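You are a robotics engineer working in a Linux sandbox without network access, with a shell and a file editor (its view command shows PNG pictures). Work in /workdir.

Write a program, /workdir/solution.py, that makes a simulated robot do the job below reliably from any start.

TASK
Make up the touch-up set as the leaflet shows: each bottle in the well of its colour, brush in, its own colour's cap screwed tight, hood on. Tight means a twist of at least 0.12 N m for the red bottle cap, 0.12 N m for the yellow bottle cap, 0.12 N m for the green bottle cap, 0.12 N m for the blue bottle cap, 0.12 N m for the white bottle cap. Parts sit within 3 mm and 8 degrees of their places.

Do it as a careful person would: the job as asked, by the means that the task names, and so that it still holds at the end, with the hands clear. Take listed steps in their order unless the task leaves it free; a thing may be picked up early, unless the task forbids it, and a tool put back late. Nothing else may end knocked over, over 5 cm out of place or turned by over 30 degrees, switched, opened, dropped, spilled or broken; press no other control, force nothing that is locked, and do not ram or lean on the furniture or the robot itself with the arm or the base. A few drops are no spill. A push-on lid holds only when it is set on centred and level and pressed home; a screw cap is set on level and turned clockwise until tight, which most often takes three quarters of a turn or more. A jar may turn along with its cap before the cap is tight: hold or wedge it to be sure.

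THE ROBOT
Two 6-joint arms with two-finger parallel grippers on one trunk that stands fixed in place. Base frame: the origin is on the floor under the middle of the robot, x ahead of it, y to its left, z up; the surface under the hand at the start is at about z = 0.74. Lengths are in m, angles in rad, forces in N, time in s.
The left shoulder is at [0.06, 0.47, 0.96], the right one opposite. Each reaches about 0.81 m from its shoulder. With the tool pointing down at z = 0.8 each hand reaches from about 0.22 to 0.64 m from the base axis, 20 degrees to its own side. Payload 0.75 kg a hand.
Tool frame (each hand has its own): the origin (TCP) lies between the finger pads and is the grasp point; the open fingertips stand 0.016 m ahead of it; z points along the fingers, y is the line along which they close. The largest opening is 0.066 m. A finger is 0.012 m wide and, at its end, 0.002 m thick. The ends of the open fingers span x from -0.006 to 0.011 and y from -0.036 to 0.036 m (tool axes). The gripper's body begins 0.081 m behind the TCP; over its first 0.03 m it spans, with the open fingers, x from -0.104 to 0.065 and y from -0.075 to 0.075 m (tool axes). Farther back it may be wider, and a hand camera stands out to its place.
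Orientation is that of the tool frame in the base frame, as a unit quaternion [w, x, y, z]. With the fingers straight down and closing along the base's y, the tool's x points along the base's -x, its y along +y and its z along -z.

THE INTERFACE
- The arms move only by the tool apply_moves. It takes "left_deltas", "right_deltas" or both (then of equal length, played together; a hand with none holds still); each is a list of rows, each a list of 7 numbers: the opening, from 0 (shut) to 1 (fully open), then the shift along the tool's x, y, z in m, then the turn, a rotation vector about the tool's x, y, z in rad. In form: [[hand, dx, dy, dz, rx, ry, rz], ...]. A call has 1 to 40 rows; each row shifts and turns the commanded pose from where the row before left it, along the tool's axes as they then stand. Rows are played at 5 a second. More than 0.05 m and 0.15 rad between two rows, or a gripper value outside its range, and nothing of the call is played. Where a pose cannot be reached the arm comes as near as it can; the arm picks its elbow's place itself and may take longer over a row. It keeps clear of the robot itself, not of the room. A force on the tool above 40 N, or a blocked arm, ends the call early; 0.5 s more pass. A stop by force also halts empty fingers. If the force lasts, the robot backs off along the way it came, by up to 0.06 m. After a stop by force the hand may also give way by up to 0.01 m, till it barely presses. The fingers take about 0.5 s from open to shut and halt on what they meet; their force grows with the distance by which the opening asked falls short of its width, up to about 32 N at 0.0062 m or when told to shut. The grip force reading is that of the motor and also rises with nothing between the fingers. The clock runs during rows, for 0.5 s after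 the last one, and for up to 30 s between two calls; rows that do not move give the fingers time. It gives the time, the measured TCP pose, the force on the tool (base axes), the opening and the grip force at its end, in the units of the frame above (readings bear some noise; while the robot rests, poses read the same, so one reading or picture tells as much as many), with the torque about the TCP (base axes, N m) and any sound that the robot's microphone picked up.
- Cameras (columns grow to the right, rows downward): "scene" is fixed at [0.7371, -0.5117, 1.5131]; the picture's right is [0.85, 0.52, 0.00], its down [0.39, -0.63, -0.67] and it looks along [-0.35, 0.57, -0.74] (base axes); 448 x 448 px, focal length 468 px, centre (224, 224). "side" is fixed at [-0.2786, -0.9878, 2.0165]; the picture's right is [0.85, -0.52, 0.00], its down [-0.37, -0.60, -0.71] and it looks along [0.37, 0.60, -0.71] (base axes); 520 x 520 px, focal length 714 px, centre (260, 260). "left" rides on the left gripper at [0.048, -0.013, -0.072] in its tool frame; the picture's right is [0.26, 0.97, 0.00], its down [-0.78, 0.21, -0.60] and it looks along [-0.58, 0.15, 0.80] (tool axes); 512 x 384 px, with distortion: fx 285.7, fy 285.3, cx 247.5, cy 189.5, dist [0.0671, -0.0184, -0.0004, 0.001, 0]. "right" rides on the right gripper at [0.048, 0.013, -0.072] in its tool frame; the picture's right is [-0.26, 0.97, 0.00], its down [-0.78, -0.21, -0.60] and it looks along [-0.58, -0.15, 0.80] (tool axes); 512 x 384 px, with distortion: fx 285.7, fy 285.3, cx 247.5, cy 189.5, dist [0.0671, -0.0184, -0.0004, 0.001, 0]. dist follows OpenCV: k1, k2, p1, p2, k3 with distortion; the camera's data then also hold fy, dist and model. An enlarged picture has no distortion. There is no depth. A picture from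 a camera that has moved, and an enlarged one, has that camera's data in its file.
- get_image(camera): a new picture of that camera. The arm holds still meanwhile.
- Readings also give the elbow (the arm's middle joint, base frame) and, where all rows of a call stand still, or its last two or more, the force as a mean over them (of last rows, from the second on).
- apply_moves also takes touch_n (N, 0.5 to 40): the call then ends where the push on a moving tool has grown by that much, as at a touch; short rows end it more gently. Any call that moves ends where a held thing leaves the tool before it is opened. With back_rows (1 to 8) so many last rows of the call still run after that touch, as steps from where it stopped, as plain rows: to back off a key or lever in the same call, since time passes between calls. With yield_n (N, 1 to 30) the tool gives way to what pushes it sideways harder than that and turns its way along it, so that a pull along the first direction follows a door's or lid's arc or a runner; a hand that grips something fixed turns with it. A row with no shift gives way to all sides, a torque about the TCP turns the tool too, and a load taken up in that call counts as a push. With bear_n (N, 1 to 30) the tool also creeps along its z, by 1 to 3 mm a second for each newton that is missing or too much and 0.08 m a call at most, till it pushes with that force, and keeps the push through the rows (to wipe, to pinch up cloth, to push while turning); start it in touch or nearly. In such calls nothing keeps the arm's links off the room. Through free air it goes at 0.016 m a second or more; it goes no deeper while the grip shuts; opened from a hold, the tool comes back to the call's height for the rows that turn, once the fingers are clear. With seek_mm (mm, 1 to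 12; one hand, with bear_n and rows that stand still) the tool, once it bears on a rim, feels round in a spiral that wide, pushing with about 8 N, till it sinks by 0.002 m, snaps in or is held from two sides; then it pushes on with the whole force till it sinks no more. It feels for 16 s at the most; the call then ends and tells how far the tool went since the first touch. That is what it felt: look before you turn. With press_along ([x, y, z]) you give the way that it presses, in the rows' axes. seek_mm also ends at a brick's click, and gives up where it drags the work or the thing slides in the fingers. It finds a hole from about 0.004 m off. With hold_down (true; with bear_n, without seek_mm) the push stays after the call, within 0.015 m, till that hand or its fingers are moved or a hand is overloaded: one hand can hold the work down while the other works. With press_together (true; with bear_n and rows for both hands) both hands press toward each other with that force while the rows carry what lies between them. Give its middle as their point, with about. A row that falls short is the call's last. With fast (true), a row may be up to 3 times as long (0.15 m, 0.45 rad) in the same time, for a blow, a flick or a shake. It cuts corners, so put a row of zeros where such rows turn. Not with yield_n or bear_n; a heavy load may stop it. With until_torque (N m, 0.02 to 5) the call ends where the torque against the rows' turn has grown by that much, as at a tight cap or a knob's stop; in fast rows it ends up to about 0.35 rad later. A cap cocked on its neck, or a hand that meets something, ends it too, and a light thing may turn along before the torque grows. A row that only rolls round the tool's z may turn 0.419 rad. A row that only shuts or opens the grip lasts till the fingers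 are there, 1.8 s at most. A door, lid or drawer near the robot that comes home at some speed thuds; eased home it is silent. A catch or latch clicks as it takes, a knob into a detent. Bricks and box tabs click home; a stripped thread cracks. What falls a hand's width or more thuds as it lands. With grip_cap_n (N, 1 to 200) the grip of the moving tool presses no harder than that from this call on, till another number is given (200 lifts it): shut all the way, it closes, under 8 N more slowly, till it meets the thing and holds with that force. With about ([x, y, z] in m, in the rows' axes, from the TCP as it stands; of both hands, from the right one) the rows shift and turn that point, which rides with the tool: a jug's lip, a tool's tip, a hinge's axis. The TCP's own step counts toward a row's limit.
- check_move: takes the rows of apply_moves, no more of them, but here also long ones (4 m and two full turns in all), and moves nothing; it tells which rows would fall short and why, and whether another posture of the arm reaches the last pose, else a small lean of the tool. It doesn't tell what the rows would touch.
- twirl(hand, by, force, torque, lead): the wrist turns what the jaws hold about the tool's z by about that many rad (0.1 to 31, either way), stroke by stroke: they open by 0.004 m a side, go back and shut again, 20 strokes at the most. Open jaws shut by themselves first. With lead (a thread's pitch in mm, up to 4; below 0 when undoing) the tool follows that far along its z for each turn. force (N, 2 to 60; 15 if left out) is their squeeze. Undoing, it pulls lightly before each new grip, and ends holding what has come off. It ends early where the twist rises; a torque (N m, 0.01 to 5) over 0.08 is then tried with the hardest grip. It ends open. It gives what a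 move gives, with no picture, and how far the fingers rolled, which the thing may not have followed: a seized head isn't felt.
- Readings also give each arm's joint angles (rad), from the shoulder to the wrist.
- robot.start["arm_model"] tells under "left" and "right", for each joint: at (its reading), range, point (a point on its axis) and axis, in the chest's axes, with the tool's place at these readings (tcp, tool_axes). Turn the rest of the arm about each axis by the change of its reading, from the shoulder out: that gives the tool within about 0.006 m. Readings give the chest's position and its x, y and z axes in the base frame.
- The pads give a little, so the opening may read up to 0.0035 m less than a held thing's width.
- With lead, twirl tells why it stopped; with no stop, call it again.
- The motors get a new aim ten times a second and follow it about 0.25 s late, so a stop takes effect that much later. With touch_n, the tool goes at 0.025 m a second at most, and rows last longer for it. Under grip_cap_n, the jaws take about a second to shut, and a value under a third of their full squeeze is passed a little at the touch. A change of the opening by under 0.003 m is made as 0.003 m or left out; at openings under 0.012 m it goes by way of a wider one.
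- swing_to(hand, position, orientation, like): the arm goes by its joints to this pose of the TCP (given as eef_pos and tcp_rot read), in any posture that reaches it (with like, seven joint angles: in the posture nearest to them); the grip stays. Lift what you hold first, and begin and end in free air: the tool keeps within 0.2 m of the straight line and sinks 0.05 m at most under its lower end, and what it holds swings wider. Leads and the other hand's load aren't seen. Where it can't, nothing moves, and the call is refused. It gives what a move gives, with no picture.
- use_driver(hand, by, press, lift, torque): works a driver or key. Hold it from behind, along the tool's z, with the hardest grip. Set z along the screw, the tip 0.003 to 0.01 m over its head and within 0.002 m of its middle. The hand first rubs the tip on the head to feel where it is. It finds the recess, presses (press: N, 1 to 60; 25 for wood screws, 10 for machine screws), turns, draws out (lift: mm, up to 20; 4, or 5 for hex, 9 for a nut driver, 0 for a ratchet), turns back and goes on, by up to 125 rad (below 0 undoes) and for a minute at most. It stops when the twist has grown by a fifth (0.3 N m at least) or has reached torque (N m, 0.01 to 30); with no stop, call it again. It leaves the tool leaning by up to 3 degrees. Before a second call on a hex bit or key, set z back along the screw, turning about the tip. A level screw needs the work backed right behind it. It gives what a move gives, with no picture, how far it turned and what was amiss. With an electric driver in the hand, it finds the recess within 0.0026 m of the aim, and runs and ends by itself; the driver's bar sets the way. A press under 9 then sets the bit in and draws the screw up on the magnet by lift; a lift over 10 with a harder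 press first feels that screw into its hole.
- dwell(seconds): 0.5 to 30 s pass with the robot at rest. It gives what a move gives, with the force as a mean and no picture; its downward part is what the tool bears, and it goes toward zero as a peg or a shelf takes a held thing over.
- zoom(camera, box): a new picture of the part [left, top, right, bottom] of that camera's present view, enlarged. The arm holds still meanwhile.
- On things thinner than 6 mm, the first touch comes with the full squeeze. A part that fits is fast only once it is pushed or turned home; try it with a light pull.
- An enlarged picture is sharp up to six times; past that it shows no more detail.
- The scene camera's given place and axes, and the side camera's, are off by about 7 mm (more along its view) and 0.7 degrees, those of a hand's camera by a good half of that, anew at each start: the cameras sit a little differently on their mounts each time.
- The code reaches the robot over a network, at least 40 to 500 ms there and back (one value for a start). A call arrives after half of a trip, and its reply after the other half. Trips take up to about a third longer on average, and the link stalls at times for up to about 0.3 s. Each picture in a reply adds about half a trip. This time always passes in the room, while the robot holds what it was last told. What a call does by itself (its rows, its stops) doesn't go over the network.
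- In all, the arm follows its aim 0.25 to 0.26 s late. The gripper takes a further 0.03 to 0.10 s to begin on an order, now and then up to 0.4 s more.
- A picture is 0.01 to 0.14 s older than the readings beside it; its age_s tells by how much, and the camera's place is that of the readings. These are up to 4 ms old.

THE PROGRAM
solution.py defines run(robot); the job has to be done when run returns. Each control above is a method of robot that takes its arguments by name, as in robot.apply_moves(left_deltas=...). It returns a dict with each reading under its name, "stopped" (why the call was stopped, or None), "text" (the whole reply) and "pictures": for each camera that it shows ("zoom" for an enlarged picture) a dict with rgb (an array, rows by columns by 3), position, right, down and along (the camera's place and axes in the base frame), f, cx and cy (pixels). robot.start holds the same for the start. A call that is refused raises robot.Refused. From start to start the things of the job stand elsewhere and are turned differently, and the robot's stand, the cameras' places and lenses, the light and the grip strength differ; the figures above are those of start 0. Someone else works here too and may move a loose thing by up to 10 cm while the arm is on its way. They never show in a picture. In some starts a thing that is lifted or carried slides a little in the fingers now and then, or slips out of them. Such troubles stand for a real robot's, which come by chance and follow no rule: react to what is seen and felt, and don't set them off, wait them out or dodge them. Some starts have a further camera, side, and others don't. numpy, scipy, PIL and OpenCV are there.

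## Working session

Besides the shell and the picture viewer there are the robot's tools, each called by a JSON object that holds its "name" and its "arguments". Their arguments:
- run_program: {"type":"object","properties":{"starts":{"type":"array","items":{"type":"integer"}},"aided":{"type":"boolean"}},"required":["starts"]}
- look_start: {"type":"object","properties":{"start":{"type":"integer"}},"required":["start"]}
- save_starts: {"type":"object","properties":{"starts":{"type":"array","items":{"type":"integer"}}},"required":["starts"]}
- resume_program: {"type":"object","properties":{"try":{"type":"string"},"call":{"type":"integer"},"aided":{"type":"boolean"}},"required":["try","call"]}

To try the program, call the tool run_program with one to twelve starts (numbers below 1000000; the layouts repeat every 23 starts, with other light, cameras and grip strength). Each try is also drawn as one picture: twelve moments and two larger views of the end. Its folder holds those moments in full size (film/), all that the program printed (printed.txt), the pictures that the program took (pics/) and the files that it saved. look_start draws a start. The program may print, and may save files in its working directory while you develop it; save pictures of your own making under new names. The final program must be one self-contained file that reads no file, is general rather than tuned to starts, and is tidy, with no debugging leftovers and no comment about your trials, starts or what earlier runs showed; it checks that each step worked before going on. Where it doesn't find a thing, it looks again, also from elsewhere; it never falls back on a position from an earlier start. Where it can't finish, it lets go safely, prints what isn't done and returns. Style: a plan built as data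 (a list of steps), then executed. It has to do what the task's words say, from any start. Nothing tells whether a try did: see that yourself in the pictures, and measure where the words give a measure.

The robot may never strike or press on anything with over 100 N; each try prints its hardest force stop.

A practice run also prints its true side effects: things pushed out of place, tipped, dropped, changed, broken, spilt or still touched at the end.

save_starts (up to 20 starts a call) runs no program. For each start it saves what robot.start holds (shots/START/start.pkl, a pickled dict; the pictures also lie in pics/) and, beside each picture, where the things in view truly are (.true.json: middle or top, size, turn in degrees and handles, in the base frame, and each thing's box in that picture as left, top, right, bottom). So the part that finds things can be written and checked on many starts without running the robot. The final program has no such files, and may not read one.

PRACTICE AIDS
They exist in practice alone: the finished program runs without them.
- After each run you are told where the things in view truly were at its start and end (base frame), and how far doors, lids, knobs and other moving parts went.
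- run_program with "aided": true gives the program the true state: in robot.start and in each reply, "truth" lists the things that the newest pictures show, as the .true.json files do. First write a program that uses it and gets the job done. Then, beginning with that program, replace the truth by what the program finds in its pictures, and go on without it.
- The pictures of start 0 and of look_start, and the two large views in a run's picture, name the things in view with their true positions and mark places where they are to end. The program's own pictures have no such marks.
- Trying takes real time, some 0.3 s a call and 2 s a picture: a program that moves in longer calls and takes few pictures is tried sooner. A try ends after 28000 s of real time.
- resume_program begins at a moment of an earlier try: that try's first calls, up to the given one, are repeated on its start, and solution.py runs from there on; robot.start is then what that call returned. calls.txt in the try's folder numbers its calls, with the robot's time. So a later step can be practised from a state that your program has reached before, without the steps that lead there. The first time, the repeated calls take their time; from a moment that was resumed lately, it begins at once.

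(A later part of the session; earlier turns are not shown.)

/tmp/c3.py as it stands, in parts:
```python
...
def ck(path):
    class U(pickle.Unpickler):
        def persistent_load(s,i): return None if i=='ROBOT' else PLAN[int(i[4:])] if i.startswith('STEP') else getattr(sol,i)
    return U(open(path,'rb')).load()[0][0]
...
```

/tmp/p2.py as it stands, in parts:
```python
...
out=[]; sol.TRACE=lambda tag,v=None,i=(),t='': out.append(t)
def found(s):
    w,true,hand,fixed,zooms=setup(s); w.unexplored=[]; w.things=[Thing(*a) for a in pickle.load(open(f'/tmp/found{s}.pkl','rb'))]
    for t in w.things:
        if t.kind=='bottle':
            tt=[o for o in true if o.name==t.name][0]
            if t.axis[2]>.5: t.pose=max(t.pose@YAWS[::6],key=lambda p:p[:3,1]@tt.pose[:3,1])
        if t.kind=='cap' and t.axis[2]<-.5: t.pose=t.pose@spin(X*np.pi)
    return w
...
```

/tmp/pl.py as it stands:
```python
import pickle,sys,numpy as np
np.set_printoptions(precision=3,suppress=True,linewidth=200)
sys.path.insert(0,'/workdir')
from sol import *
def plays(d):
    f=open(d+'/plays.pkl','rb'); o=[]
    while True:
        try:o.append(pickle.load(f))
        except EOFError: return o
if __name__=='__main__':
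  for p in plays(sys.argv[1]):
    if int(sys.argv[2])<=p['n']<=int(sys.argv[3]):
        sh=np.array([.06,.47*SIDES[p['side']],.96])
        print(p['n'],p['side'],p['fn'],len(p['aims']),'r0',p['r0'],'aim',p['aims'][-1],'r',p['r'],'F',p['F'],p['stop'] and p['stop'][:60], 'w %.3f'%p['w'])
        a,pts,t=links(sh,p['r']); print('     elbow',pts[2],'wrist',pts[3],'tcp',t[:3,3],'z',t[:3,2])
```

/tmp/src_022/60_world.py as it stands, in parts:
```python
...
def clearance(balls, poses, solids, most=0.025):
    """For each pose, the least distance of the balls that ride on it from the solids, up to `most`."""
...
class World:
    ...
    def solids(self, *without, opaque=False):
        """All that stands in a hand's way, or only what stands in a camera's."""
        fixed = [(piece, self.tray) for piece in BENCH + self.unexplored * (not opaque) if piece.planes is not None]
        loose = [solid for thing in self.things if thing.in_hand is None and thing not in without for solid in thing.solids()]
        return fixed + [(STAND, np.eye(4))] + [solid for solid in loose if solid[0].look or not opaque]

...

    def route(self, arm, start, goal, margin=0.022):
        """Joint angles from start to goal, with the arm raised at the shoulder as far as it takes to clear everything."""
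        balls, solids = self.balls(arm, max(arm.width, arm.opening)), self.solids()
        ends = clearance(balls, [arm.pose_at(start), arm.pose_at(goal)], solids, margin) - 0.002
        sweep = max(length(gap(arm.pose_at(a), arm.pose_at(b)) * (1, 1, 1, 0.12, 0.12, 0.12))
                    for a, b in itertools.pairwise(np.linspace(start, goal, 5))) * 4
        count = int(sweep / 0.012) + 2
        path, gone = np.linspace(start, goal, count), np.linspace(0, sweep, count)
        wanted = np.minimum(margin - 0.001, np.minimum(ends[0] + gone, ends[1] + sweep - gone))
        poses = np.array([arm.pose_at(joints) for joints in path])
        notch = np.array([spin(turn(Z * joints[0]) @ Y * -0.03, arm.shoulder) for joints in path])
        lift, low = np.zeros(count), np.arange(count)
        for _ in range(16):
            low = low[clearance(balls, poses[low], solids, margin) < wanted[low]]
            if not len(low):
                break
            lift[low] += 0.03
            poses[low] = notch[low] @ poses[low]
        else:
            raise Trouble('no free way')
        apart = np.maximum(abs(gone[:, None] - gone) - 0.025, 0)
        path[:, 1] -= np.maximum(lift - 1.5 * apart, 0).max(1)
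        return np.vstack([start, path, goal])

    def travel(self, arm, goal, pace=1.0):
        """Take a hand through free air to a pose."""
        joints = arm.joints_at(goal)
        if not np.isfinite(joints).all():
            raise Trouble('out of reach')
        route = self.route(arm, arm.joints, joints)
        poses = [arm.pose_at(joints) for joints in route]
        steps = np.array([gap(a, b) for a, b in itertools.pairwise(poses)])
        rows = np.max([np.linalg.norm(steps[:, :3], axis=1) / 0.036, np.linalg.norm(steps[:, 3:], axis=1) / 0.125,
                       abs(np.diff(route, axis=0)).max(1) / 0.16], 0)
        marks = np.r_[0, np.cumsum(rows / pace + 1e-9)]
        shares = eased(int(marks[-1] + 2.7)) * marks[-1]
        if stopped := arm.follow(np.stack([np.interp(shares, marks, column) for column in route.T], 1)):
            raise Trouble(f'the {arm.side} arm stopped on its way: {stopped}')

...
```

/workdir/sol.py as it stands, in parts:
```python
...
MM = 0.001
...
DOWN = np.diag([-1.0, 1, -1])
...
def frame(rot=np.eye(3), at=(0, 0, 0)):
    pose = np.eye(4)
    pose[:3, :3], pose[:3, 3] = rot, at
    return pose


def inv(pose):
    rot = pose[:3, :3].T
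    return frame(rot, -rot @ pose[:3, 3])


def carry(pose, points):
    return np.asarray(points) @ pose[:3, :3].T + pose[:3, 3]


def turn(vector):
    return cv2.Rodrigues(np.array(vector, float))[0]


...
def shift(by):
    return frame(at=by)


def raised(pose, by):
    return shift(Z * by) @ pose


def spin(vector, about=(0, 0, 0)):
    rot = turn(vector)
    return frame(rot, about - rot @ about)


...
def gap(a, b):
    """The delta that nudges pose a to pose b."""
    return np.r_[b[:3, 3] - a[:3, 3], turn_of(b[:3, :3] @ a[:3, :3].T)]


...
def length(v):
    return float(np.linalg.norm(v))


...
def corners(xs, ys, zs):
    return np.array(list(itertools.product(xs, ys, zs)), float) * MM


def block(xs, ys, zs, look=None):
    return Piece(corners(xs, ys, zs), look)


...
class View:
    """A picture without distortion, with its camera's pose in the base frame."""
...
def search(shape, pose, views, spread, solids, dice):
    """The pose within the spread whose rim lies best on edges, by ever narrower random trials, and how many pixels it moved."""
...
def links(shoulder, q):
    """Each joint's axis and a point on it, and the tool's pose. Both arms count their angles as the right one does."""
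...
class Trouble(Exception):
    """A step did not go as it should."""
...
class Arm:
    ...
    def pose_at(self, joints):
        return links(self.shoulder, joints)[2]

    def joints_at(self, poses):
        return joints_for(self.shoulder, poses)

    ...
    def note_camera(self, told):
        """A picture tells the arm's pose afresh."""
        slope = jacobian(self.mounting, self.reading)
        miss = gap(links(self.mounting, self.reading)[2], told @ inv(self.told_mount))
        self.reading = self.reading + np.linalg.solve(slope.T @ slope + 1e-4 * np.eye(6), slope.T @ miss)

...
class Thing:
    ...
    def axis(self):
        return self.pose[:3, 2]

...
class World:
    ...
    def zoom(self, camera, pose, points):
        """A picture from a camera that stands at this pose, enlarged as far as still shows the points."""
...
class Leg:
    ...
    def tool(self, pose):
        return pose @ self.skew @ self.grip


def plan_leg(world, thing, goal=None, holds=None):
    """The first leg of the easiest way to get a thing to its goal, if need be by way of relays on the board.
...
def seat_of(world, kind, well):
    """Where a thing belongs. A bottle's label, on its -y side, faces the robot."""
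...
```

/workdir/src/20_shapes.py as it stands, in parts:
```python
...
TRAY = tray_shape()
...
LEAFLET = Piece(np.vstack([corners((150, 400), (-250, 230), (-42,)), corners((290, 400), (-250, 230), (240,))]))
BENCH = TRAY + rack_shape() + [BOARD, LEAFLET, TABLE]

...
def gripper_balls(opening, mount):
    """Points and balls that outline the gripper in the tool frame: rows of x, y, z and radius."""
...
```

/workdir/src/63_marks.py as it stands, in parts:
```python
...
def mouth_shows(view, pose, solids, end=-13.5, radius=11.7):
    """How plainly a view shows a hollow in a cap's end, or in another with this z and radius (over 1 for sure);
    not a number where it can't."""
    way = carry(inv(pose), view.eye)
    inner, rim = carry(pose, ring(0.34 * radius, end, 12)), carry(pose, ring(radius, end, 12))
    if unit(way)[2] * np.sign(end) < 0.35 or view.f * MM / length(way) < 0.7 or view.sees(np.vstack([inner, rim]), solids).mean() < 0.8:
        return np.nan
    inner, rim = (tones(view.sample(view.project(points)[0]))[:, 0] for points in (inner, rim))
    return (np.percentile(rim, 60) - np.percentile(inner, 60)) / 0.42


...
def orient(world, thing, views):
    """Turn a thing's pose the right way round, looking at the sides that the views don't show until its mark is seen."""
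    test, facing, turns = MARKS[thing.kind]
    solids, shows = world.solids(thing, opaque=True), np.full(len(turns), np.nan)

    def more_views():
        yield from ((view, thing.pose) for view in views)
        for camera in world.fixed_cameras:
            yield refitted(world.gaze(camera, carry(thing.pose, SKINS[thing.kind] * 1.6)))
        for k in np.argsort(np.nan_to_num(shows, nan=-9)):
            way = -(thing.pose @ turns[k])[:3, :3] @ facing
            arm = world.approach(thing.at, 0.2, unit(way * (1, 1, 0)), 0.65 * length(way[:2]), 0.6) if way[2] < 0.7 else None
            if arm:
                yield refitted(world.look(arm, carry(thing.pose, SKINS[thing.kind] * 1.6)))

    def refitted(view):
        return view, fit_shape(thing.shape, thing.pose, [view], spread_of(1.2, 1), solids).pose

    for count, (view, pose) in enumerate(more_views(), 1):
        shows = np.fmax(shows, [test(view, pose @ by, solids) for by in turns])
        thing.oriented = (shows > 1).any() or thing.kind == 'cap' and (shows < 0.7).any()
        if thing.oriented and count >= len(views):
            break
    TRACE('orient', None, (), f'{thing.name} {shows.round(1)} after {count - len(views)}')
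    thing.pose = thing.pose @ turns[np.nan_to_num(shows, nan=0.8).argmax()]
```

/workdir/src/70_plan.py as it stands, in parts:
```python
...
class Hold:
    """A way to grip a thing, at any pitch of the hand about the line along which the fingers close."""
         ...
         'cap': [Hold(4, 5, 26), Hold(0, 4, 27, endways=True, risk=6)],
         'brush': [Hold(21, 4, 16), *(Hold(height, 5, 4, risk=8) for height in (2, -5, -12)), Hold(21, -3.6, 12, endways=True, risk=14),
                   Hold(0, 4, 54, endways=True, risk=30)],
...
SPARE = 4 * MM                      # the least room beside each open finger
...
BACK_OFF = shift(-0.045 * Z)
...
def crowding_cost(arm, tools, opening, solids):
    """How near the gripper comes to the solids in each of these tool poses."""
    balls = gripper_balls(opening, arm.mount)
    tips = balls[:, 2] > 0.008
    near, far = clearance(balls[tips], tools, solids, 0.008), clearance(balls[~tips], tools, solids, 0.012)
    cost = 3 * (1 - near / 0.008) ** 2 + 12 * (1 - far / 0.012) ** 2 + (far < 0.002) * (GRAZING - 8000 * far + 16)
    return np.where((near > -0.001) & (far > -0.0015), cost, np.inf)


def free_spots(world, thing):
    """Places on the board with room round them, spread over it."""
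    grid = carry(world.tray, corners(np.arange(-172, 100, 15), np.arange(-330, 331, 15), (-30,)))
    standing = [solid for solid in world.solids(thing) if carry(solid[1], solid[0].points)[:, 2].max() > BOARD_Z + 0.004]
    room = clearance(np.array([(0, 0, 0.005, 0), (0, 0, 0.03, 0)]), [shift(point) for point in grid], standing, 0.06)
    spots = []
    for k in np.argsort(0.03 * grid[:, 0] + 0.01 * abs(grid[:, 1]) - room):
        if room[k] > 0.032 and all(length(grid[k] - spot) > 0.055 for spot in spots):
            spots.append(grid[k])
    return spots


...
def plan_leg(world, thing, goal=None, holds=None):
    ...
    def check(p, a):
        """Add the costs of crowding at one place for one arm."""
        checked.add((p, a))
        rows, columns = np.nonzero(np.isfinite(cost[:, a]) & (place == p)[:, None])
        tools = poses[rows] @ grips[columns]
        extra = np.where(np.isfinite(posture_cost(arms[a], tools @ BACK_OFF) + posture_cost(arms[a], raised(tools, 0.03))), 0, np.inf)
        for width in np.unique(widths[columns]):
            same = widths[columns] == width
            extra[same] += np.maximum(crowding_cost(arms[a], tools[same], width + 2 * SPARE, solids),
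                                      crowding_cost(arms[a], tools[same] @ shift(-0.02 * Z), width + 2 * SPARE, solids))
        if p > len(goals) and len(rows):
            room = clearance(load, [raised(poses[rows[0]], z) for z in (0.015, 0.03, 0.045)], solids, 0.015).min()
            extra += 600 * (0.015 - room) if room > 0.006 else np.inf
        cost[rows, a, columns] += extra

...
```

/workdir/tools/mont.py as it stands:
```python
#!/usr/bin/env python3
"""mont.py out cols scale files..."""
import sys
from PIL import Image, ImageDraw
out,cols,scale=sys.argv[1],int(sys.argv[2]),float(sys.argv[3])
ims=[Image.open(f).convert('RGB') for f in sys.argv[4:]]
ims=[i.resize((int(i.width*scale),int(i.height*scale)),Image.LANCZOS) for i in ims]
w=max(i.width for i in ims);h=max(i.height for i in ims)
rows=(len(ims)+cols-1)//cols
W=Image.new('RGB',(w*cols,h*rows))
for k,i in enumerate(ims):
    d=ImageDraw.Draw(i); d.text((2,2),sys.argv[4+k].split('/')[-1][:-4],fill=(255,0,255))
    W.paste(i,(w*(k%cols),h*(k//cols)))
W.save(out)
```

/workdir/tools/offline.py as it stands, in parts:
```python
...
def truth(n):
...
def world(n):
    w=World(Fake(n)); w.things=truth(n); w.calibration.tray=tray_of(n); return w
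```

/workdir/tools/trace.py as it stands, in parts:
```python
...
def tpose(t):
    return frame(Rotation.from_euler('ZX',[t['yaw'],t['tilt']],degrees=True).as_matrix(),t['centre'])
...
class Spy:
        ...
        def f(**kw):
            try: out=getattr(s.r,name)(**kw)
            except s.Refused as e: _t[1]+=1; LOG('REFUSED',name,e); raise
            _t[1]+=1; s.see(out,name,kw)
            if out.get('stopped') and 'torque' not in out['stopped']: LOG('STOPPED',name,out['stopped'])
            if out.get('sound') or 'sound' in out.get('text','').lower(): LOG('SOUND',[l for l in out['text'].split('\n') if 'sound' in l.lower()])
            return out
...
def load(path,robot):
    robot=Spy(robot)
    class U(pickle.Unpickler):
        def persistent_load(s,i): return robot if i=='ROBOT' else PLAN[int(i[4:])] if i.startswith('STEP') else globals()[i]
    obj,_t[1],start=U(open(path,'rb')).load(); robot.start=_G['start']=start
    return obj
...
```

```bash
cd /workdir; awk '/step red cap/{f=1} /step hood/{f=0} f' runs/027_start219/log.txt | grep -v "pic .* tray\| find \|axis \[" | cut -c1-190 | head -90
```

```text
[556 1235s cpu177] step red cap screwed tight
[556 1235s cpu180] plan red cap 30.9 right w26 tilt45>45 to [ 0.318 -0.066  0.765] | left w26 tilt30>60 to [0.492 0.125 0.829] checks 137
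[558 1242s cpu181] pic 134 locate red cap 0.64 138 0.48 [ 0.1 -1.5 -0.4 -0.1  0.1 -0.1] | true-est [-5.3  4.1  0.2] yaw -74 tilt 0
[560 1246s cpu181] at grip [-0.7 -0.  -0.2  0.   0.1  0.1]
[561 1247s cpu181] take red cap width 23.8 of 26.0 open 38
[564 1256s cpu181] pic 135 load red cap 0.75 123 1 [-0.5  0.  -0.9  0.2 -4.4 -0.1] | true-est [-3.5  3.8  0.9] yaw -179 tilt 90
[566 1259s cpu181] down [-0.1  0.4  0.2 -0.1  0.1  0.1]
[568 1262s cpu181] plan red cap 13.8 left w26 tilt30>60 to [0.492 0.125 0.829] checks 4
[571 1271s cpu181] pic 136 locate red cap 0.99 88 0.98 [ 1.4  4.1 -1.3 -0.1  0.   0. ] | true-est [-4.7  1.9  1.3] yaw -180 tilt 90
[573 1275s cpu181] at grip [-1.5 -0.5  1.5 -0.4  0.4  0.5]
[574 1276s cpu181] take red cap width 23.8 of 26.0 open 42
[577 1284s cpu182] pic 137 load red cap 0.87 64 1 [-3.1 -0.   0.1  0.1 -1.3  0.3] | true-est [-5.   6.6 -1.8] yaw 75 tilt 178
[579 1284s cpu182] pic 139 locate red bottle 0.88 42 0.83 [ 0.1  0.2  0.1  0.   0.  -1.3] | true-est [-5.3  5.9 -0. ] yaw -90 tilt 0
[580 1288s cpu182] steer z 27 miss [2.1 0.9 2. ] F [ 0.3 -1.1  1.4]
[581 1289s cpu182] steer z 14 miss [3.9 0.3 9. ] F [-1.6  3.   9.7]
[582 1291s cpu182] steer z 43 miss [-0.2  0.1  0.4] F [ 5.  -1.8 -3.5]
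[583 1291s cpu182] pic 140 load red cap 0.89 62 1 [-0.1 -0.   0.1  0.1 -0.1  0.2] | true-est [-5.   6.3 -0.9] yaw 75 tilt 177
[585 1291s cpu182] pic 142 locate red bottle 0.88 43 0.85 [ 0.1 -0.7  0.1  0.1  0.  -0.9] | true-est [-5.4  5.6 -0.1] yaw -90 tilt 0
[586 1294s cpu182] steer z 27 miss [-0.4  1.8 -1.3] F [-3.4  1.2  4. ]
[587 1296s cpu182] steer z 14 miss [3.3 1.  8.3] F [-8.4  6.1 10.2]
[588 1297s cpu182] steer z 42 miss [ 1.5 -0.2  2.2] F [ 4.4 -1.3 -3.9]
[589 1297s cpu182] pic 143 load red cap 0.93 62 1 [ 0.  -0.  -0.1  0.1  0.1  0.2] | true-est [-4.4  7.  -1. ] yaw 75 tilt 177
[591 1297s cpu183] pic 145 locate red bottle 0.86 46 0.83 [ 0.2 -0.1 -0.1  0.  -0.  -0.1] | true-est [-5.6  5.7 -0.1] yaw -90 tilt 0
[592 1301s cpu183] steer z 27 miss [0.1 0.3 1.6] F [-3.9  1.1  2.9]
[593 1302s cpu183] steer z 14 miss [ 3.8 -0.5  8.5] F [-7.3  4.1  8.3]
[594 1304s cpu183] steer z 43 miss [ 0.3  0.7 -1.2] F [ 4.1 -1.5 -4.3]
[595 1304s cpu183] pic 146 load red cap 0.87 62 1 [-0.   0.  -0.   0.1 -0.   0.1] | true-est [-4.4  6.8 -1.4] yaw 75 tilt 178
[597 1304s cpu183] pic 148 locate red bottle 0.83 44 0.79 [-0.1  0.   0.1  0.   0.  -0.3] | true-est [-5.5  5.7 -0.2] yaw -90 tilt 0
[598 1307s cpu183] steer z 27 miss [2.6 1.2 0.8] F [ 0.6 -0.2  2.7]
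[599 1308s cpu183] steer z 14 miss [4.3 0.5 8.6] F [0.3 2.8 8.3]
[600 1310s cpu183] steer z 43 miss [ 0.5  0.4 -0.6] F [ 6.9 -2.8 -4.1]
[601 1310s cpu183] pic 149 load red cap 0.91 62 1 [ 0.  -0.  -0.1  0.1  0.1  0.2] | true-est [-4.5  6.5 -1.4] yaw 75 tilt 177
[603 1310s cpu183] pic 151 locate red bottle 0.85 36 0.80 [-0.1  0.1  0.   0.1 -0.   0.1] | true-est [-5.4  5.5 -0.2] yaw -90 tilt 0
[604 1313s cpu183] steer z 27 miss [-1.8  1.2 -2.2] F [-1.   0.   1.4]
[605 1315s cpu183] steer z 14 miss [ 3.7 -1.3  9.2] F [-8.2  7.2 11.5]
[606 1316s cpu183] steer z 43 miss [-0.5  0.4 -0.6] F [ 6.7 -2.1 -3.5]
[607 1316s cpu183] pic 152 load red cap 0.89 62 1 [-0.   0.  -0.   0.1  0.   0.1] | true-est [-4.6  6.3 -1.1] yaw 75 tilt 177
[609 1316s cpu184] pic 154 locate red bottle 0.87 43 0.83 [-0.5  0.1  0.1  0.1 -0.  -0.3] | true-est [-5.9  5.4 -0.3] yaw -90 tilt 0
[610 1320s cpu184] steer z 27 miss [-0.8  1.2 -1.6] F [1.  0.5 2.7]
[611 1321s cpu184] steer z 14 miss [ 2.3 -0.5  8.5] F [-7.4  3.5  9.9]
[612 1323s cpu184] steer z 43 miss [-1.1 -0.3  0.7] F [ 5.6 -1.1 -3.3]
[613 1323s cpu184] pic 155 load red cap 0.92 62 1 [ 0.  -0.  -0.1  0.1  0.   0.1] | true-est [-5.1  6.7 -1.6] yaw 75 tilt 177
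[615 1323s cpu184] pic 157 locate red bottle 0.85 48 0.82 [ 0.4 -0.  -0.   0.  -0.1  0.5] | true-est [-5.3  5.4 -0.3] yaw -90 tilt 0
[616 1326s cpu184] steer z 27 miss [-1.   0.4  0.6] F [-5.2  2.1  2.7]
[617 1328s cpu184] steer z 14 miss [2.5 0.1 7.8] F [-7.3  5.2 10.5]
[618 1329s cpu184] steer z 42 miss [ 0.8  0.4 -0.8] F [ 6.2 -1.8 -4.6]
[619 1329s cpu184] pic 158 load red cap 0.89 62 1 [-0.   0.   0.   0.   0.   0.1] | true-est [-5.   6.7 -1.2] yaw 75 tilt 177
[621 1329s cpu185] pic 160 locate red bottle 0.85 42 0.82 [ 0.1 -0.   0.1  0.1 -0.  -0.4] | true-est [-5.4  5.5 -0.4] yaw -90 tilt 0
[622 1333s cpu185] steer z 27 miss [ 1.2  0.8 -1.1] F [-0.2  0.5  1.6]
[623 1334s cpu185] steer z 14 miss [2.5 0.1 7.8] F [0.3 2.3 9.5]
[624 1336s cpu185] steer z 42 miss [-0.5  0.4 -0.6] F [ 6.1 -3.  -4.1]
[625 1336s cpu185] pic 161 load red cap 0.93 62 1 [ 0.  0. -0.  0.  0.  0.] | true-est [-5.2  6.  -0.7] yaw 75 tilt 177
[627 1336s cpu185] pic 163 locate red bottle 0.82 35 0.77 [ 0.3  0.  -0.1  0.  -0.1  0.3] | true-est [-5.7  5.4 -0.3] yaw -90 tilt 0
[628 1340s cpu185] steer z 27 miss [ 0.8  0.3 -0.7] F [-5.6  2.2  1.4]
[629 1341s cpu185] steer z 14 miss [ 2.4 -0.4  8.7] F [0.9 2.7 8.6]
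[630 1342s cpu185] steer z 43 miss [-1.4  0.5 -1.5] F [ 5.4 -3.5 -3.8]
[631 1342s cpu185] pic 164 load red cap 0.93 62 1 [-0. -0. -0.  0. -0.  0.] | true-est [-5.2  6.4 -1.1] yaw 75 tilt 177
[633 1342s cpu185] pic 166 locate red bottle 0.83 46 0.77 [-0.2 -0.1  0.   0.1 -0.  -0.2] | true-est [-5.6  5.6 -0.3] yaw -90 tilt 0
[634 1346s cpu185] steer z 27 miss [-0.   0.7  0.6] F [ 1.8 -0.3  2. ]
[635 1347s cpu185] steer z 14 miss [ 2.  -0.5  7.5] F [-8.7  4.3 11. ]
[636 1349s cpu185] steer z 42 miss [-0.2  0.9  0.2] F [-0.6 -1.4 -3.7]
[636 1349s cpu185] TROUBLE red cap screwed tight: the red cap would not go in
[640 1359s cpu186] pic 167 load red cap 0.96 62 1 [-0.1  0.   0.  -0.   0.  -0.1] | true-est [-4.4  1.7  2.5] yaw -171 tilt 92
[642 1362s cpu186] down [ 0.8 -0.9  0.3 -0.2 -0.2 -0.1]
[651 1379s cpu186] pic 168 locate red bottle 0.64 123 0.59 [ 1.6 -0.9  0.4  0.   0.   0. ] | true-est [-6.9  4.9 -0.4] yaw -90 tilt 0
[651 1379s cpu186] pic 169 locate red cap 0.16 179 0.15 [-4.  -2.  -0.1  0.   0.   0. ] | true-est [-171.9 -181.1  -64. ] yaw -178 tilt 90
[651 1379s cpu186] pic 170 locate red cap 0.26 132 0.21 [-3.7 -3.5 -0.1  0.  -0.  -0. ] | true-est [-172.2 -179.6  -59. ] yaw -178 tilt 90
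[651 1379s cpu187] pic 171 locate brush 0.92 80 0.88 [ 0.8 -1.5  0.7 -0.  -0.1  0.1] | true-est [-6.7  5.4  0. ] yaw 91 tilt 0
[694 1472s cpu197] pic 192 fixed 0.73 152
[697 1472s cpu204] orient red cap [0.6 3.6] after 0
[697 1472s cpu204] survey tray [492.3  26.2 782. ] -0.46 missing []
[697 1472s cpu204] step red cap screwed tight
[697 1472s cpu205] plan red cap 19.1 right w26 tilt38>53 to [0.494 0.125 0.829] checks 4
[699 1486s cpu205] pic 193 locate red cap 1.00 111 1.00 [-1.9 -1.3 -0.5  0.  -0.   1.8] | true-est [-3.1  4.   0.3] yaw -178 tilt 90
[701 1490s cpu205] at grip [-0.1 -0.2  1.3 -0.1  0.1 -0.1]
[702 1491s cpu205] take red cap width 24.4 of 26.0 open 42
[705 1499s cpu205] pic 194 load red cap 0.95 126 1 [-0.8  0.2 -0.4 -0.  -1.6  0.1] | true-est [-6.5  4.8 -0.8] yaw -99 tilt 1
[707 1499s cpu205] pic 196 locate red bottle 0.00 0 0.00 [0. 0. 0. 0. 0. 0.] | true-est [-6.9  4.9 -0.4] yaw -90 tilt 0
[708 1502s cpu205] steer z 27 miss [ 2.  -0.2  1.4] F [-5.6 -6.1  1.3]
[709 1504s cpu205] steer z 14 miss [ 0.1 -1.5 -0.1] F [0.9 0.7 2.9]
[710 1505s cpu205] steer z 4 miss [-0.6  1.3  3. ] F [-1.  -1.2  3.7]
[710 1505s cpu205] cap [-1.4  1.4  1.5]
[710 1505s cpu205] cap [-1.4  1.4  1.5]
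[710 1505s cpu205] cap [-1.4  1.4  1.5]
[713 1508s cpu205] pic 197 locate red cap 1.00 93 1.00 [-0.7  0.9  1.   0.3  0.1  0. ] | true-est [-6.2  5.  -1. ] yaw -99 tilt 0
[716 1518s cpu206] pic 198 locate red cap 0.73 90 0.65 [ 0.3  0.1 -0.3 -0.  -0.2 -0.2] | true-est [-6.5  4.9 -0.7] yaw -99 tilt 0
[716 1518s cpu206] strokes left 28 tilt 0
[719 1529s cpu206] stroke 203 of 202.5 None w 24.1 T [0.13 0.08 0.05] F [10.8 -8.4 -1.5] h 5.7
[723 1544s cpu206] stroke 202 of 202.5 None w 24.4 T [0.09 0.38 0.11] F [ 7.8 -6.9  0. ] h 4.4
[727 1559s cpu206] stroke 203 of 202.5 None w 24.1 T [0.06 0.21 0.04] F [ 8.4 -9.   0.5] h 3.0
```

```bash
cd /workdir; grep -h "orient .* cap" runs/027_start2*/log.txt | grep -v "\[nan  \?-\?0\.[0-7]\?\] after 0" | cut -c1-90 | head -40; grep -m1 "orient red cap" runs/027_start219/log.txt; python3 tools/mont.py /tmp/m.png 4 1 runs/027_start208/tr/008[6-9].jpg runs/027_start208/tr/009[12].jpg runs/027_start219/tr/013[47].jpg
```

```text
[78 152s cpu29] orient blue cap [nan 0.7] after 3
[69 116s cpu27] orient red cap [2.5 nan] after 0
[147 245s cpu54] orient red cap [2.5 nan] after 0
[67 113s cpu26] orient red cap [nan 0.8] after 3
[176 312s cpu64] orient red cap [nan 0.8] after 3
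[375 832s cpu269] orient red cap [nan 0.7] after 2
[84 151s cpu32] orient white cap [ nan -0.1] after 0
[69 118s cpu31] orient white cap [ nan -0.1] after 0
[186 332s cpu57] orient white cap [ nan -0.1] after 0
[263 463s cpu82] orient white cap [ nan -0.1] after 0
[325 586s cpu107] orient white cap [ nan -0.1] after 0
[387 709s cpu131] orient white cap [ nan -0.1] after 0
[449 834s cpu158] orient white cap [ nan -0.1] after 0
[73 125s cpu29] orient green cap [nan 0.8] after 3
[75 152s cpu25] orient red cap [nan 0.8] after 2
[79 162s cpu25] orient white cap [0.3 nan] after 2
[697 1472s cpu204] orient red cap [0.6 3.6] after 0
[67 120s cpu31] orient yellow cap [nan 2.3] after 0
[67 120s cpu32] orient white cap [ nan -0.1] after 0
[79 130s cpu28] orient white cap [ nan -0.1] after 0
[184 317s cpu55] orient yellow cap [ nan -0.1] after 0
[184 317s cpu55] orient white cap [ nan -0.1] after 0
[533 1053s cpu208] orient white cap [ nan -0.1] after 0
[89 155s cpu32] orient white cap [1.8 nan] after 0
[185 363s cpu85] orient white cap [1.9 nan] after 0
[75 152s cpu25] orient red cap [nan 0.8] after 2
```

View /tmp/m.png

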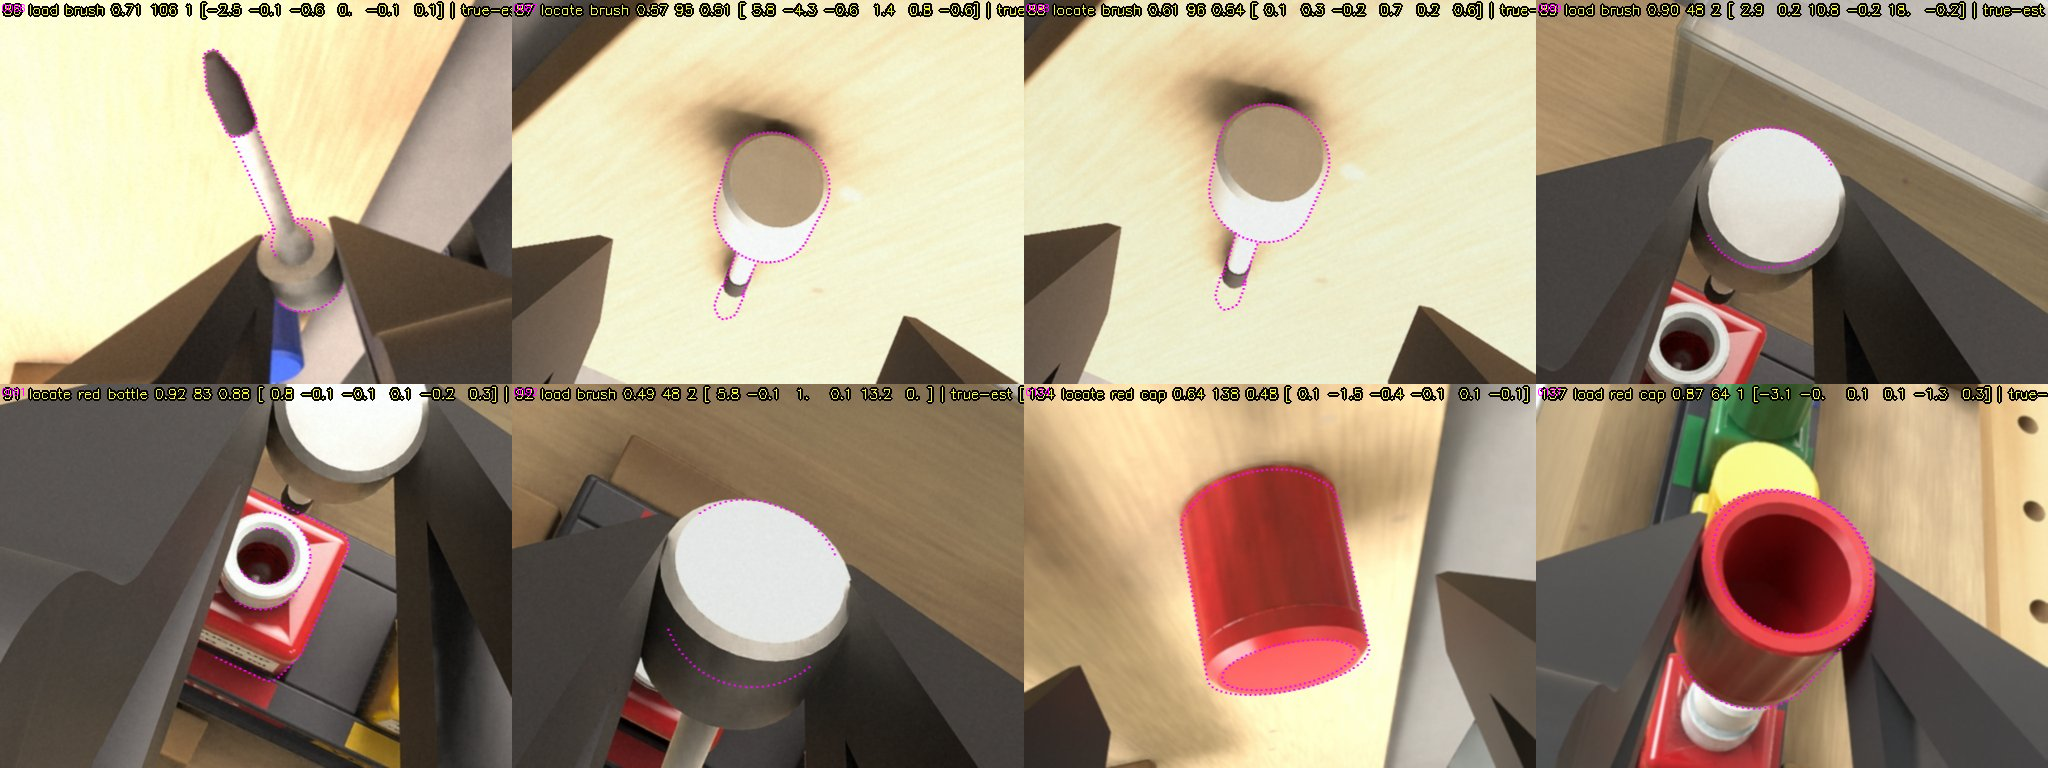

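```bash
cd /workdir
rm -rf /tmp/src_027; cp -r src /tmp/src_027; cat tools/offline.py; cat /tmp/p2.py; cat tools/loads.py; ls runs/027_start208/pics | head -5; cat runs/027_start208/pics/$(ls runs/027_start208/pics | grep zoom.*json | head -1); grep -c zoom runs/027_start208/calls.txt; ls runs/027_start208/pics | grep -c "zoom.*png"; df -h /workdir | tail -1
```

```text
# offline world from saved shots (truth), for planner checks
import pickle,json,glob,sys,time,os
sys.path.insert(0,'/workdir')
import sol; from sol import *
np.set_printoptions(precision=3,suppress=True,linewidth=200)
OFF={}
def tpose(t): return frame(Rotation.from_euler('ZX',[t['yaw'],t['tilt']],degrees=True).as_matrix(),t['centre'])
def truth(n):
    out=[]
    for s in (n%23,n%23+23):
      for f in sorted(glob.glob(f'/workdir/shots/{s}/pics/*.true.json')):
        d=json.load(open(f)); L=d if isinstance(d,list) else [v for v in d.values() if isinstance(v,list)][0]
        for t in L:
            n_=t['name']; kind='bottle' if 'touch-up bottle' in n_ else 'cap' if 'bottle cap' in n_ else 'brush' if 'brush insert' in n_ else 'hood' if 'hood' in n_ else None
            if kind is None: continue
            P=tpose(t)
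            if kind=='hood': P=P@spin(Z*np.pi/2)
            col=n_.split()[0] if kind in('bottle','cap') else 'dark' if kind=='hood' else 'white'
            if not any(o.kind==kind and (length(o.at-P[:3,3])<.012 or kind!='brush' and o.colour==col) for o in out): out.append(Thing(kind,col,P))
    return out
class Fake:
    def __init__(s,n): s.start=pickle.load(open(f'/workdir/shots/{n}/start.pkl','rb'))
def tray_of(n):
    h=[t for t in truth(n) if t.kind=='hood'][0]
    if n%23==15: return shift((.535,.13,TRAY_Z))
    if n%23 in (4,19): h.pose=shift((0,-.05,0))@h.pose
    return shift((.485+.05*round((h.at[0]-.57)/.05),.03+.05*round((h.at[1]-.03)/.05),TRAY_Z))
def world(n):
    w=World(Fake(n)); w.things=truth(n); w.calibration.tray=tray_of(n); return w
import sys; sys.path.insert(0,'/workdir/tools')
from recs import *
out=[]; sol.TRACE=lambda tag,v=None,i=(),t='': out.append(t)
def found(s):
    w,true,hand,fixed,zooms=setup(s); w.unexplored=[]; w.things=[Thing(*a) for a in pickle.load(open(f'/tmp/found{s}.pkl','rb'))]
    for t in w.things:
        if t.kind=='bottle':
            tt=[o for o in true if o.name==t.name][0]
            if t.axis[2]>.5: t.pose=max(t.pose@YAWS[::6],key=lambda p:p[:3,1]@tt.pose[:3,1])
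        if t.kind=='cap' and t.axis[2]<-.5: t.pose=t.pose@spin(X*np.pi)
    return w
if __name__=='__main__':
  for s in map(int,sys.argv[1:]):
    w=found(s); line=[]; t0=time.time()
    for kind in ('bottle','brush','cap','hood'):
        for k in (2,1,3,0,4)[:1 if kind=='hood' else 5]:
            c=COLOURS[k]; goal=seat_of(w,kind,c)
            t=[t for t in w.things if t.kind==kind and t.home is None and (kind in('brush','hood') or t.colour==c)][0]; out.clear()
            try: leg=plan_leg(w,t,goal); o=out[-1].split(); cost=float(o[len(t.name.split())]); n=out[-1].count('|')+1; line.append(f'{n}' if cost<18*n else f'{n}({cost:.0f})')
            except Trouble as e: line.append(f'!!{t.name}{(carry(inv(w.tray),t.at)/MM).round()}')
            t.pose=goal; t.home=c
            if kind=='cap':
                try: a,g=plan_strokes(w,t); line[-1]+=f'/{len(g)}'
                except Trouble: line[-1]+='/!!'
        line.append('|')
    print(s,f'L{s%23} {time.time()-t0:.0f}s',' '.join(line))
import sys,re,numpy as np
for f in sys.argv[1:]:
    for l in open(f):
        m=re.search(r'pic (\d+) (load|locate) ([a-z ]+) ([\d.]+) (\d+) ([\d.]+) \[(.*?)\] \| (.*)',l)
        if m:
            d=np.array(m[7].split(),float)
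            if np.linalg.norm(d[:3])>(3.5 if m[2]=='load' else 5) or np.linalg.norm(d[3:])>(5 if m[2]=='load' else 9) or float(m[4])<.7: print(f.split('/')[1],l.strip()[:170])
000_left.json
000_left.png
000_right.json
000_right.png
000_scene.json
{"position": [0.2207, 0.4253, 1.0719], "right": [-0.0561, 0.9984, 0.0015], "down": [0.8006, 0.0441, 0.5976], "along": [0.5966, 0.0347, -0.8018], "f": 292.6, "cx": 251.9, "cy": 189.4, "age_s": 0.039}189
189
/dev/vda        252G  6.4G   75G   8% /
```

```bash
cd /workdir; python3 - <<'E'
import re
def sub(f,a,b):
    s=open('src/'+f).read(); assert s.count(a)==1,(f,a,s.count(a)); open('src/'+f,'w').write(s.replace(a,b))
sub('20_shapes.py',"BENCH = TRAY +","WALL = block((-900, 900), (620, 800), (-42, 900))\nBENCH = TRAY +")
sub('60_world.py',"for piece in BENCH + self.unexplored * (not opaque) if","for piece in BENCH + (self.unexplored + [WALL]) * (not opaque) if")
s=open('src/60_world.py').read()
a=s.index('    def route('); b=s.index('    def travel(')
s=s[:a]+'''    def route(self, arm, start, goal, margin=0.022):
        """Joint angles from start to goal, with the arm turned from the wall and raised as far as it takes to clear everything."""
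        balls = self.balls(arm, max(arm.width, arm.opening))
        sweep = max(length(gap(arm.pose_at(a), arm.pose_at(b)) * (1, 1, 1, 0.12, 0.12, 0.12))
                    for a, b in itertools.pairwise(np.linspace(start, goal, 5))) * 4
        count = int(sweep / 0.012) + 2
        path, gone = np.linspace(start, goal, count), np.linspace(0, sweep, count)
        apart = np.maximum(abs(gone[:, None] - gone) - 0.025, 0)
        for joint, solids in enumerate(([(WALL, self.tray)], [solid for solid in self.solids() if solid[0] is not WALL])):
            ends = clearance(balls, [arm.pose_at(start), arm.pose_at(goal)], solids, margin) - 0.002
            wanted = np.minimum(margin - 0.001, np.minimum(ends[0] + gone, ends[1] + sweep - gone))
            axes, _, poses = map(np.array, zip(*(links(arm.shoulder, joints) for joints in path)))
            notch = np.array([spin(axis * -0.03, arm.shoulder) for axis in axes[:, joint]])
            dodge, near = np.zeros(count), np.arange(count)
            while len(near := near[clearance(balls, poses[near], solids, margin) < wanted[near]]):
                dodge[near] += 0.03
                poses[near] = notch[near] @ poses[near]
                if dodge.max() > 0.47:
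                    raise Trouble('no free way')
            path[:, joint] -= np.maximum(dodge - 1.5 * apart, 0).max(1)
        return np.vstack([start, path, goal])

'''+s[b:]
open('src/60_world.py','w').write(s)
sub('70_plan.py','''    """How near the gripper comes to the solids in each of these tool poses."""
    balls = gripper_balls(opening, arm.mount)
    tips = balls[:, 2] > 0.008
    near, far = clearance(balls[tips], tools, solids, 0.008), clearance(balls[~tips], tools, solids, 0.012)
''','''    """How near the gripper comes to the solids in each of these tool poses, and on its way in and out."""
    balls = gripper_balls(opening, arm.mount)
    tips, rest = (np.vstack([some, some - (0, 0, 0.02, 0)]) for some in (balls[balls[:, 2] > 0.008], balls[balls[:, 2] <= 0.008]))
    rest = np.vstack([rest, balls[balls[:, 3] > 0] + (*BACK_OFF[:3, 3], 0)])
    near, far = clearance(tips, tools, solids, 0.008), clearance(rest, tools, solids, 0.012)
''')
sub('70_plan.py','''            extra[same] += np.maximum(crowding_cost(arms[a], tools[same], width + 2 * SPARE, solids),
                                      crowding_cost(arms[a], tools[same] @ shift(-0.02 * Z), width + 2 * SPARE, solids))
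''','''            extra[same] += crowding_cost(arms[a], tools[same], width + 2 * SPARE, solids)
''')
sub('70_plan.py','''    grid = carry(world.tray, corners(np.arange(-172, 100, 15), np.arange(-330, 331, 15), (-30,)))
''','''    border = 15 * (thing.kind == 'hood')
    grid = carry(world.tray, corners(np.arange(border - 172, 100 - border, 15), np.arange(border - 330, 331 - border, 15), (-30,)))
''')
sub('70_plan.py',"Hold(21, -3.6, 12, endways=True, risk=14)","Hold(21, -3.6, 12, endways=True, risk=34)")
sub('63_marks.py',"np.percentile(inner, 60)) / 0.42","np.percentile(inner, 60)) / 0.5")
sub('63_marks.py',"(shows < 0.7).any()","(shows < 0.6).any()")
sub('63_marks.py',"nan=0.8).argmax()","nan=0.95).argmax()")
E
tools/build.sh tools/trace.py; cat tools/both.sh; (python3 /tmp/p2.py $(seq 100 111) > /tmp/pa.txt 2>&1 &) ; python3 /tmp/p2.py $(seq 112 122) > /tmp/pb.txt 2>&1; sleep 20; cat /tmp/pa.txt /tmp/pb.txt
```

```text
#!/bin/bash
# both.sh script a b : run script on starts a..b in two processes
export OMP_NUM_THREADS=1 OPENBLAS_NUM_THREADS=1
python3 $1 $(seq $2 2 $3) > /tmp/a.txt 2>&1 & python3 $1 $(seq $(($2+1)) 2 $3) > /tmp/b.txt 2>&1; wait; cat /tmp/a.txt /tmp/b.txt | sort -s -n -k1,1 | cut -c1-330
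100 L8 13s 1 1 1 2 1 | 2(40) 1(18) 2 1(22) 1(27) | 1/16 1/16 1/24 1/18 2/28 | 1 |
101 L9 14s 1 1 1(21) 1 1 | 2(39) 1(19) 1(20) 1(18) 2 | 1/17 1/16 1/25 1/18 2/28 | 1 |
102 L10 11s 1 1 1 2 1 | 2 1(22) 1 1(19) 2(39) | 1/17 1/15 1/22 1/17 1/28 | 1 |
103 L11 18s 1 2 1 2 1 | 2 1(19) 2 1(19) 2(40) | 1/17 1/15 1/24 1/21 1(20)/28 | 1 |
104 L12 9s 1 1 1 2 1 | 1 2(42) 1 1(19) 1(19) | 1/17 1/16 1/22 1/19 1/28 | 1 |
105 L13 15s 1 1 1 1 1 | 1(22) 1(20) 1(18) 1(24) 2(39) | 1/17 1/16 1/28 1/21 1(20)/28 | 1 |
106 L14 9s 1 1 1 2 1 | 1(24) 1(24) 1(20) 2 1(21) | 1/17 1/15 1/25 1/19 1(20)/28 | 1 |
107 L15 7s 1 2 1 1(22) 1 | 2 1(18) 1(25) 1(19) 1(23) | 1/20 1(21)/17 2/28 1/9 2/28 | 2 |
108 L16 8s 1 1(19) 1 2 1 | 2(47) 1(20) 1(22) 1(22) 1(21) | 1/16 1/16 1/23 1/18 2/28 | 1 |
109 L17 18s 1 1 1(18) 1(20) 1 | 1(23) 2 1 2(39) 2 | 1/16 1/15 1/23 1/19 1/28 | 1 |
110 L18 17s 1 1 1 1 1 | 2 1(18) 2 1(19) 1(28) | 1/17 1/15 1/25 1/19 1/28 | 1 |
111 L19 17s 1 1(25) 2 2 1(19) | 2(46) 1 1 1(21) 2(39) | 1/17 1/16 1/20 1/18 2/28 | 1 |
112 L20 12s 1 1 1 2 1 | 1(20) 1(18) 2 1 2 | 1/17 1/16 1/22 1/18 1/28 | 1 |
113 L21 16s 1 1 1 1 1 | 1(19) 1(18) 2(41) 1(23) 2 | 1/17 1/16 1/22 1/18 2/28 | 1 |
114 L22 9s 1 1(23) 1 2 1 | 2 2(38) 2 2(41) 2 | 1/13 1/10 2/13 1/8 1/14 | 1 |
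115 L0 13s 1 1 1 2 1 | 1(27) 2 1(20) 2 2(67) | 1/17 1/15 1/22 1/20 1(20)/28 | 1 |
116 L1 18s 1 1 1 1 1 | 1 2 1(18) 2 2 | 1/21 1/17 2/28 1/16 2/28 | 1 |
117 L2 7s 1 2 1 2 1 | 1(22) 2 1(20) 1(21) 1 | 1/13 1/14 1(19)/15 1/14 2/21 | 1 |
118 L3 14s 1 1 1 1 1 | 2 1(26) 1(26) 1(26) 2 | 1/28 1/23 2/28 1/13 1/28 | 1 |
119 L4 17s 1 1 1 1 1 | 1(18) 1 1(21) 2 2(42) | 1/16 1/16 1/23 1/19 1(20)/28 | 1 |
120 L5 27s 1 1 1 1 1 | 2 2 2(37) 2 2(110) | 1/21 1/12 1/28 1/9 2/28 | 1 |
121 L6 10s 2 2 2 2 1 | 2(37) 1(22) 2 2(43) 2 | 1/8 1/10 1/13 1/13 2/13 | 1(29) |
122 L7 23s 1 1 1 2 1 | 1 1(18) 2 2(43) 2 | 1/17 1/16 1/24 1/19 2/28 | 1 |
```

```bash
cd /workdir; cat > /tmp/p3.py <<'E'
import sys; sys.path.insert(0,'/tmp')
from p2 import *
for s in (100,101,109,111):
    w=found(s)
    for t in w.things:
        if t.kind=='bottle' and abs(t.axis[2])<.5:
            out.clear(); leg=plan_leg(w,t,seat_of(w,'bottle',t.colour)); a=leg.arm; print(s,(carry(inv(w.tray),t.at)/MM).round(),t.axis.round(2),out[-1])
            park=frame(turn(Z * -0.2) @ DOWN, (0.27, 0.43, 1.0))
            for p0,p1 in ((park,leg.tool(leg.start)@BACK_OFF),(raised(leg.tool(leg.start),.04),raised(leg.tool(leg.end),.03))):
                r=w.route(a,a.joints_at(p0),a.joints_at(p1)); B=w.balls(a)
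                print('   wall',[round(1000*clearance(B,a.pose_at(q),[(WALL,w.tray)],.2)[0]) for q in r[::max(len(r)//14,1)]])
E
python3 /tmp/p3.py
cat > tools/mkset.py <<'E'
# dataset of load/locate views from a traced aided run: mkset.py out.pkl rundirs...
import sys,re,os; sys.path.insert(0,'/tmp')
from c3 import *
from pl import plays
def mk(d):
    calls=[l.split() for l in open(d+'/calls.txt')]; zs=[int(c[0]) for c in calls if c[-1]=='zoom' or 'zoom' in c]
    files=sorted(f for f in os.listdir(d+'/pics') if f.endswith('zoom.png')); zf=dict(zip(zs,files))
    tr={}; f=open(d+'/truth.pkl','rb')
    while True:
        try:n,t,x=pickle.load(f); tr[n]=x
        except EOFError: break
    P=plays(d); cks=sorted(int(f[:4]) for f in os.listdir(d+'/ck')); W={}; res=[]; offs=[]
    lines=open(d+'/log.txt').read().split('\n')
    for i,l in enumerate(lines):
        m=re.search(r'^\[(\d+) .*pic (\d+) (load|locate) ([a-z ]+) ([\d.]+) (\d+) ([\d.]+) \[(.*?)\] \| true-est \[(.*?)\] yaw (\S+) tilt (\S+)',l)
        if not m or int(m[1]) not in zf: continue
        n=int(m[1]); dif=np.array(m[9].split(),float)*MM
        if m[3]=='locate' and 'bottle' in m[4] and float(m[5])>.8: offs.append((n,dif))
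        p=[p for p in P if p['n']<n][-1]; c=[c for c in cks if c<n]
        if not c: continue
        w=W.get(c[-1]) or W.setdefault(c[-1],ck(f'{d}/ck/{c[-1]:04d}.pkl')); a=w.arms[p['side']]
        pic=json.load(open(f'{d}/pics/{zf[n][:-4]}.json')); pic['rgb']=np.zeros((384,512,3),np.uint8); v=View(pic)
        a.reading=p['r']; a.note_camera(v.told)
        if abs(a.reading-p['r']).max()>.05: continue
        kind=m[4].split()[-1]; col=m[4].split()[0] if kind in('bottle','cap') else 'dark' if kind=='hood' else 'white'
        ts=[t for t in tr.get(n,[]) if 'centre' in t and {'bottle':'touch-up bottle','cap':'bottle cap','brush':'brush','hood':'hood'}[kind] in t['name'] and (kind in('brush','hood') or col in t['name']) and t['yaw']==float(m[10]) and t['tilt']==float(m[11])]
        if not ts: continue
        del pic['rgb']
        res.append(dict(d=d,n=n,no=int(m[2]),tag=m[3],kind=kind,col=col,sup=float(m[5]),delta=np.array(m[8].split(),float),dif=dif,true=tpose(ts[0]),pic=pic,file=f'{d}/pics/{zf[n]}',tool=a.pose,mount=a.mount,w=p['w'],fn=p['fn'],ck=c[-1],side=p['side']))
    for r in res: r['gauge']=np.median([o for n,o in sorted(offs,key=lambda x:abs(x[0]-r['n']))[:7]],0)
    return res
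pickle.dump(sum((mk(d) for d in sys.argv[2:]),[]),open(sys.argv[1],'wb'))
E
python3 tools/mkset.py /tmp/set27.pkl /workdir/runs/027_start*; python3 - <<'E'
import pickle,collections,numpy as np
S=pickle.load(open('/tmp/set27.pkl','rb')); print(collections.Counter((r['tag'],r['kind']) for r in S))
for tag in ('load','locate'):
  for k in ('bottle','brush','cap','hood'):
    e=np.array([np.linalg.norm(r['dif']-r['gauge']) for r in S if r['tag']==tag and r['kind']==k and r['sup']>.55])*1000
    print(tag,k,np.percentile(e,[50,90,97,100]).round(1))
E
```

```text
100 [ 11. 421. -27.] [ 0.19  0.98 -0.  ] white bottle 28.3 left w30 tilt0>0 to [0.503 0.242 0.767] | left w30 tilt52>38 to [ 0.486 -0.068  0.792] checks 32
   wall [142, 143, 144, 146, 148, 150, 153, 156, 158, 161, 162, 156, 150, 145, 140, 135, 130, 125]
   wall [125, 134, 151, 169, 189, 200, 200, 200, 200, 200, 200, 200, 200, 200, 200]
101 [-162.  417.  -27.] [-0.23  0.97 -0.  ] yellow bottle 20.9 left w30 tilt38>53 to [0.483 0.083 0.792] checks 4
   wall [141, 140, 138, 135, 133, 130, 116, 101, 86, 71, 57, 43, 38, 26, 15]
   wall [35, 42, 53, 67, 84, 104, 127, 152, 179, 200, 200, 200, 200, 200, 200]
109 [-46. 412. -27.] [ 0.2   0.98 -0.  ] yellow bottle 18.9 left w30 tilt38>53 to [0.485 0.079 0.792] checks 4
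   wall [140, 140, 141, 142, 142, 143, 143, 139, 128, 117, 104, 91, 78, 64, 50, 48, 33, 13]
   wall [40, 52, 70, 89, 108, 128, 148, 168, 188, 200, 200, 200, 200, 200, 200, 200, 200]
111 [ 34. 412. -27.] [-0.43  0.9  -0.  ] yellow bottle 23.8 left w30 tilt38>52 to [0.589 0.331 0.78 ] | left w30 tilt8>7 to [0.491 0.081 0.792] checks 11
   wall [141, 143, 145, 145, 145, 145, 133, 116, 99, 83, 68, 55, 42, 41, 28]
   wall [39, 38, 39, 44, 49, 56, 62, 65, 69, 72, 76, 80, 84, 88, 93, 97, 102, 107, 112, 117, 119]
Counter({('locate', 'bottle'): 275, ('locate', 'cap'): 173, ('locate', 'brush'): 157, ('load', 'cap'): 88, ('load', 'brush'): 79, ('load', 'bottle'): 75, ('locate', 'hood'): 20, ('load', 'hood'): 20})
load bottle [1.6 2.4 2.7 3.2]
load brush [ 1.5  2.9  3.5 12.2]
load cap [0.9 1.9 2.7 4.8]
load hood [1.  1.8 2.5 2.6]
locate bottle [0.9 1.9 2.8 3.3]
locate brush [1.4 2.9 3.5 6.4]
locate cap [1.1 2.1 3.5 5.1]
locate hood [0.9 1.8 2.  2.2]
```

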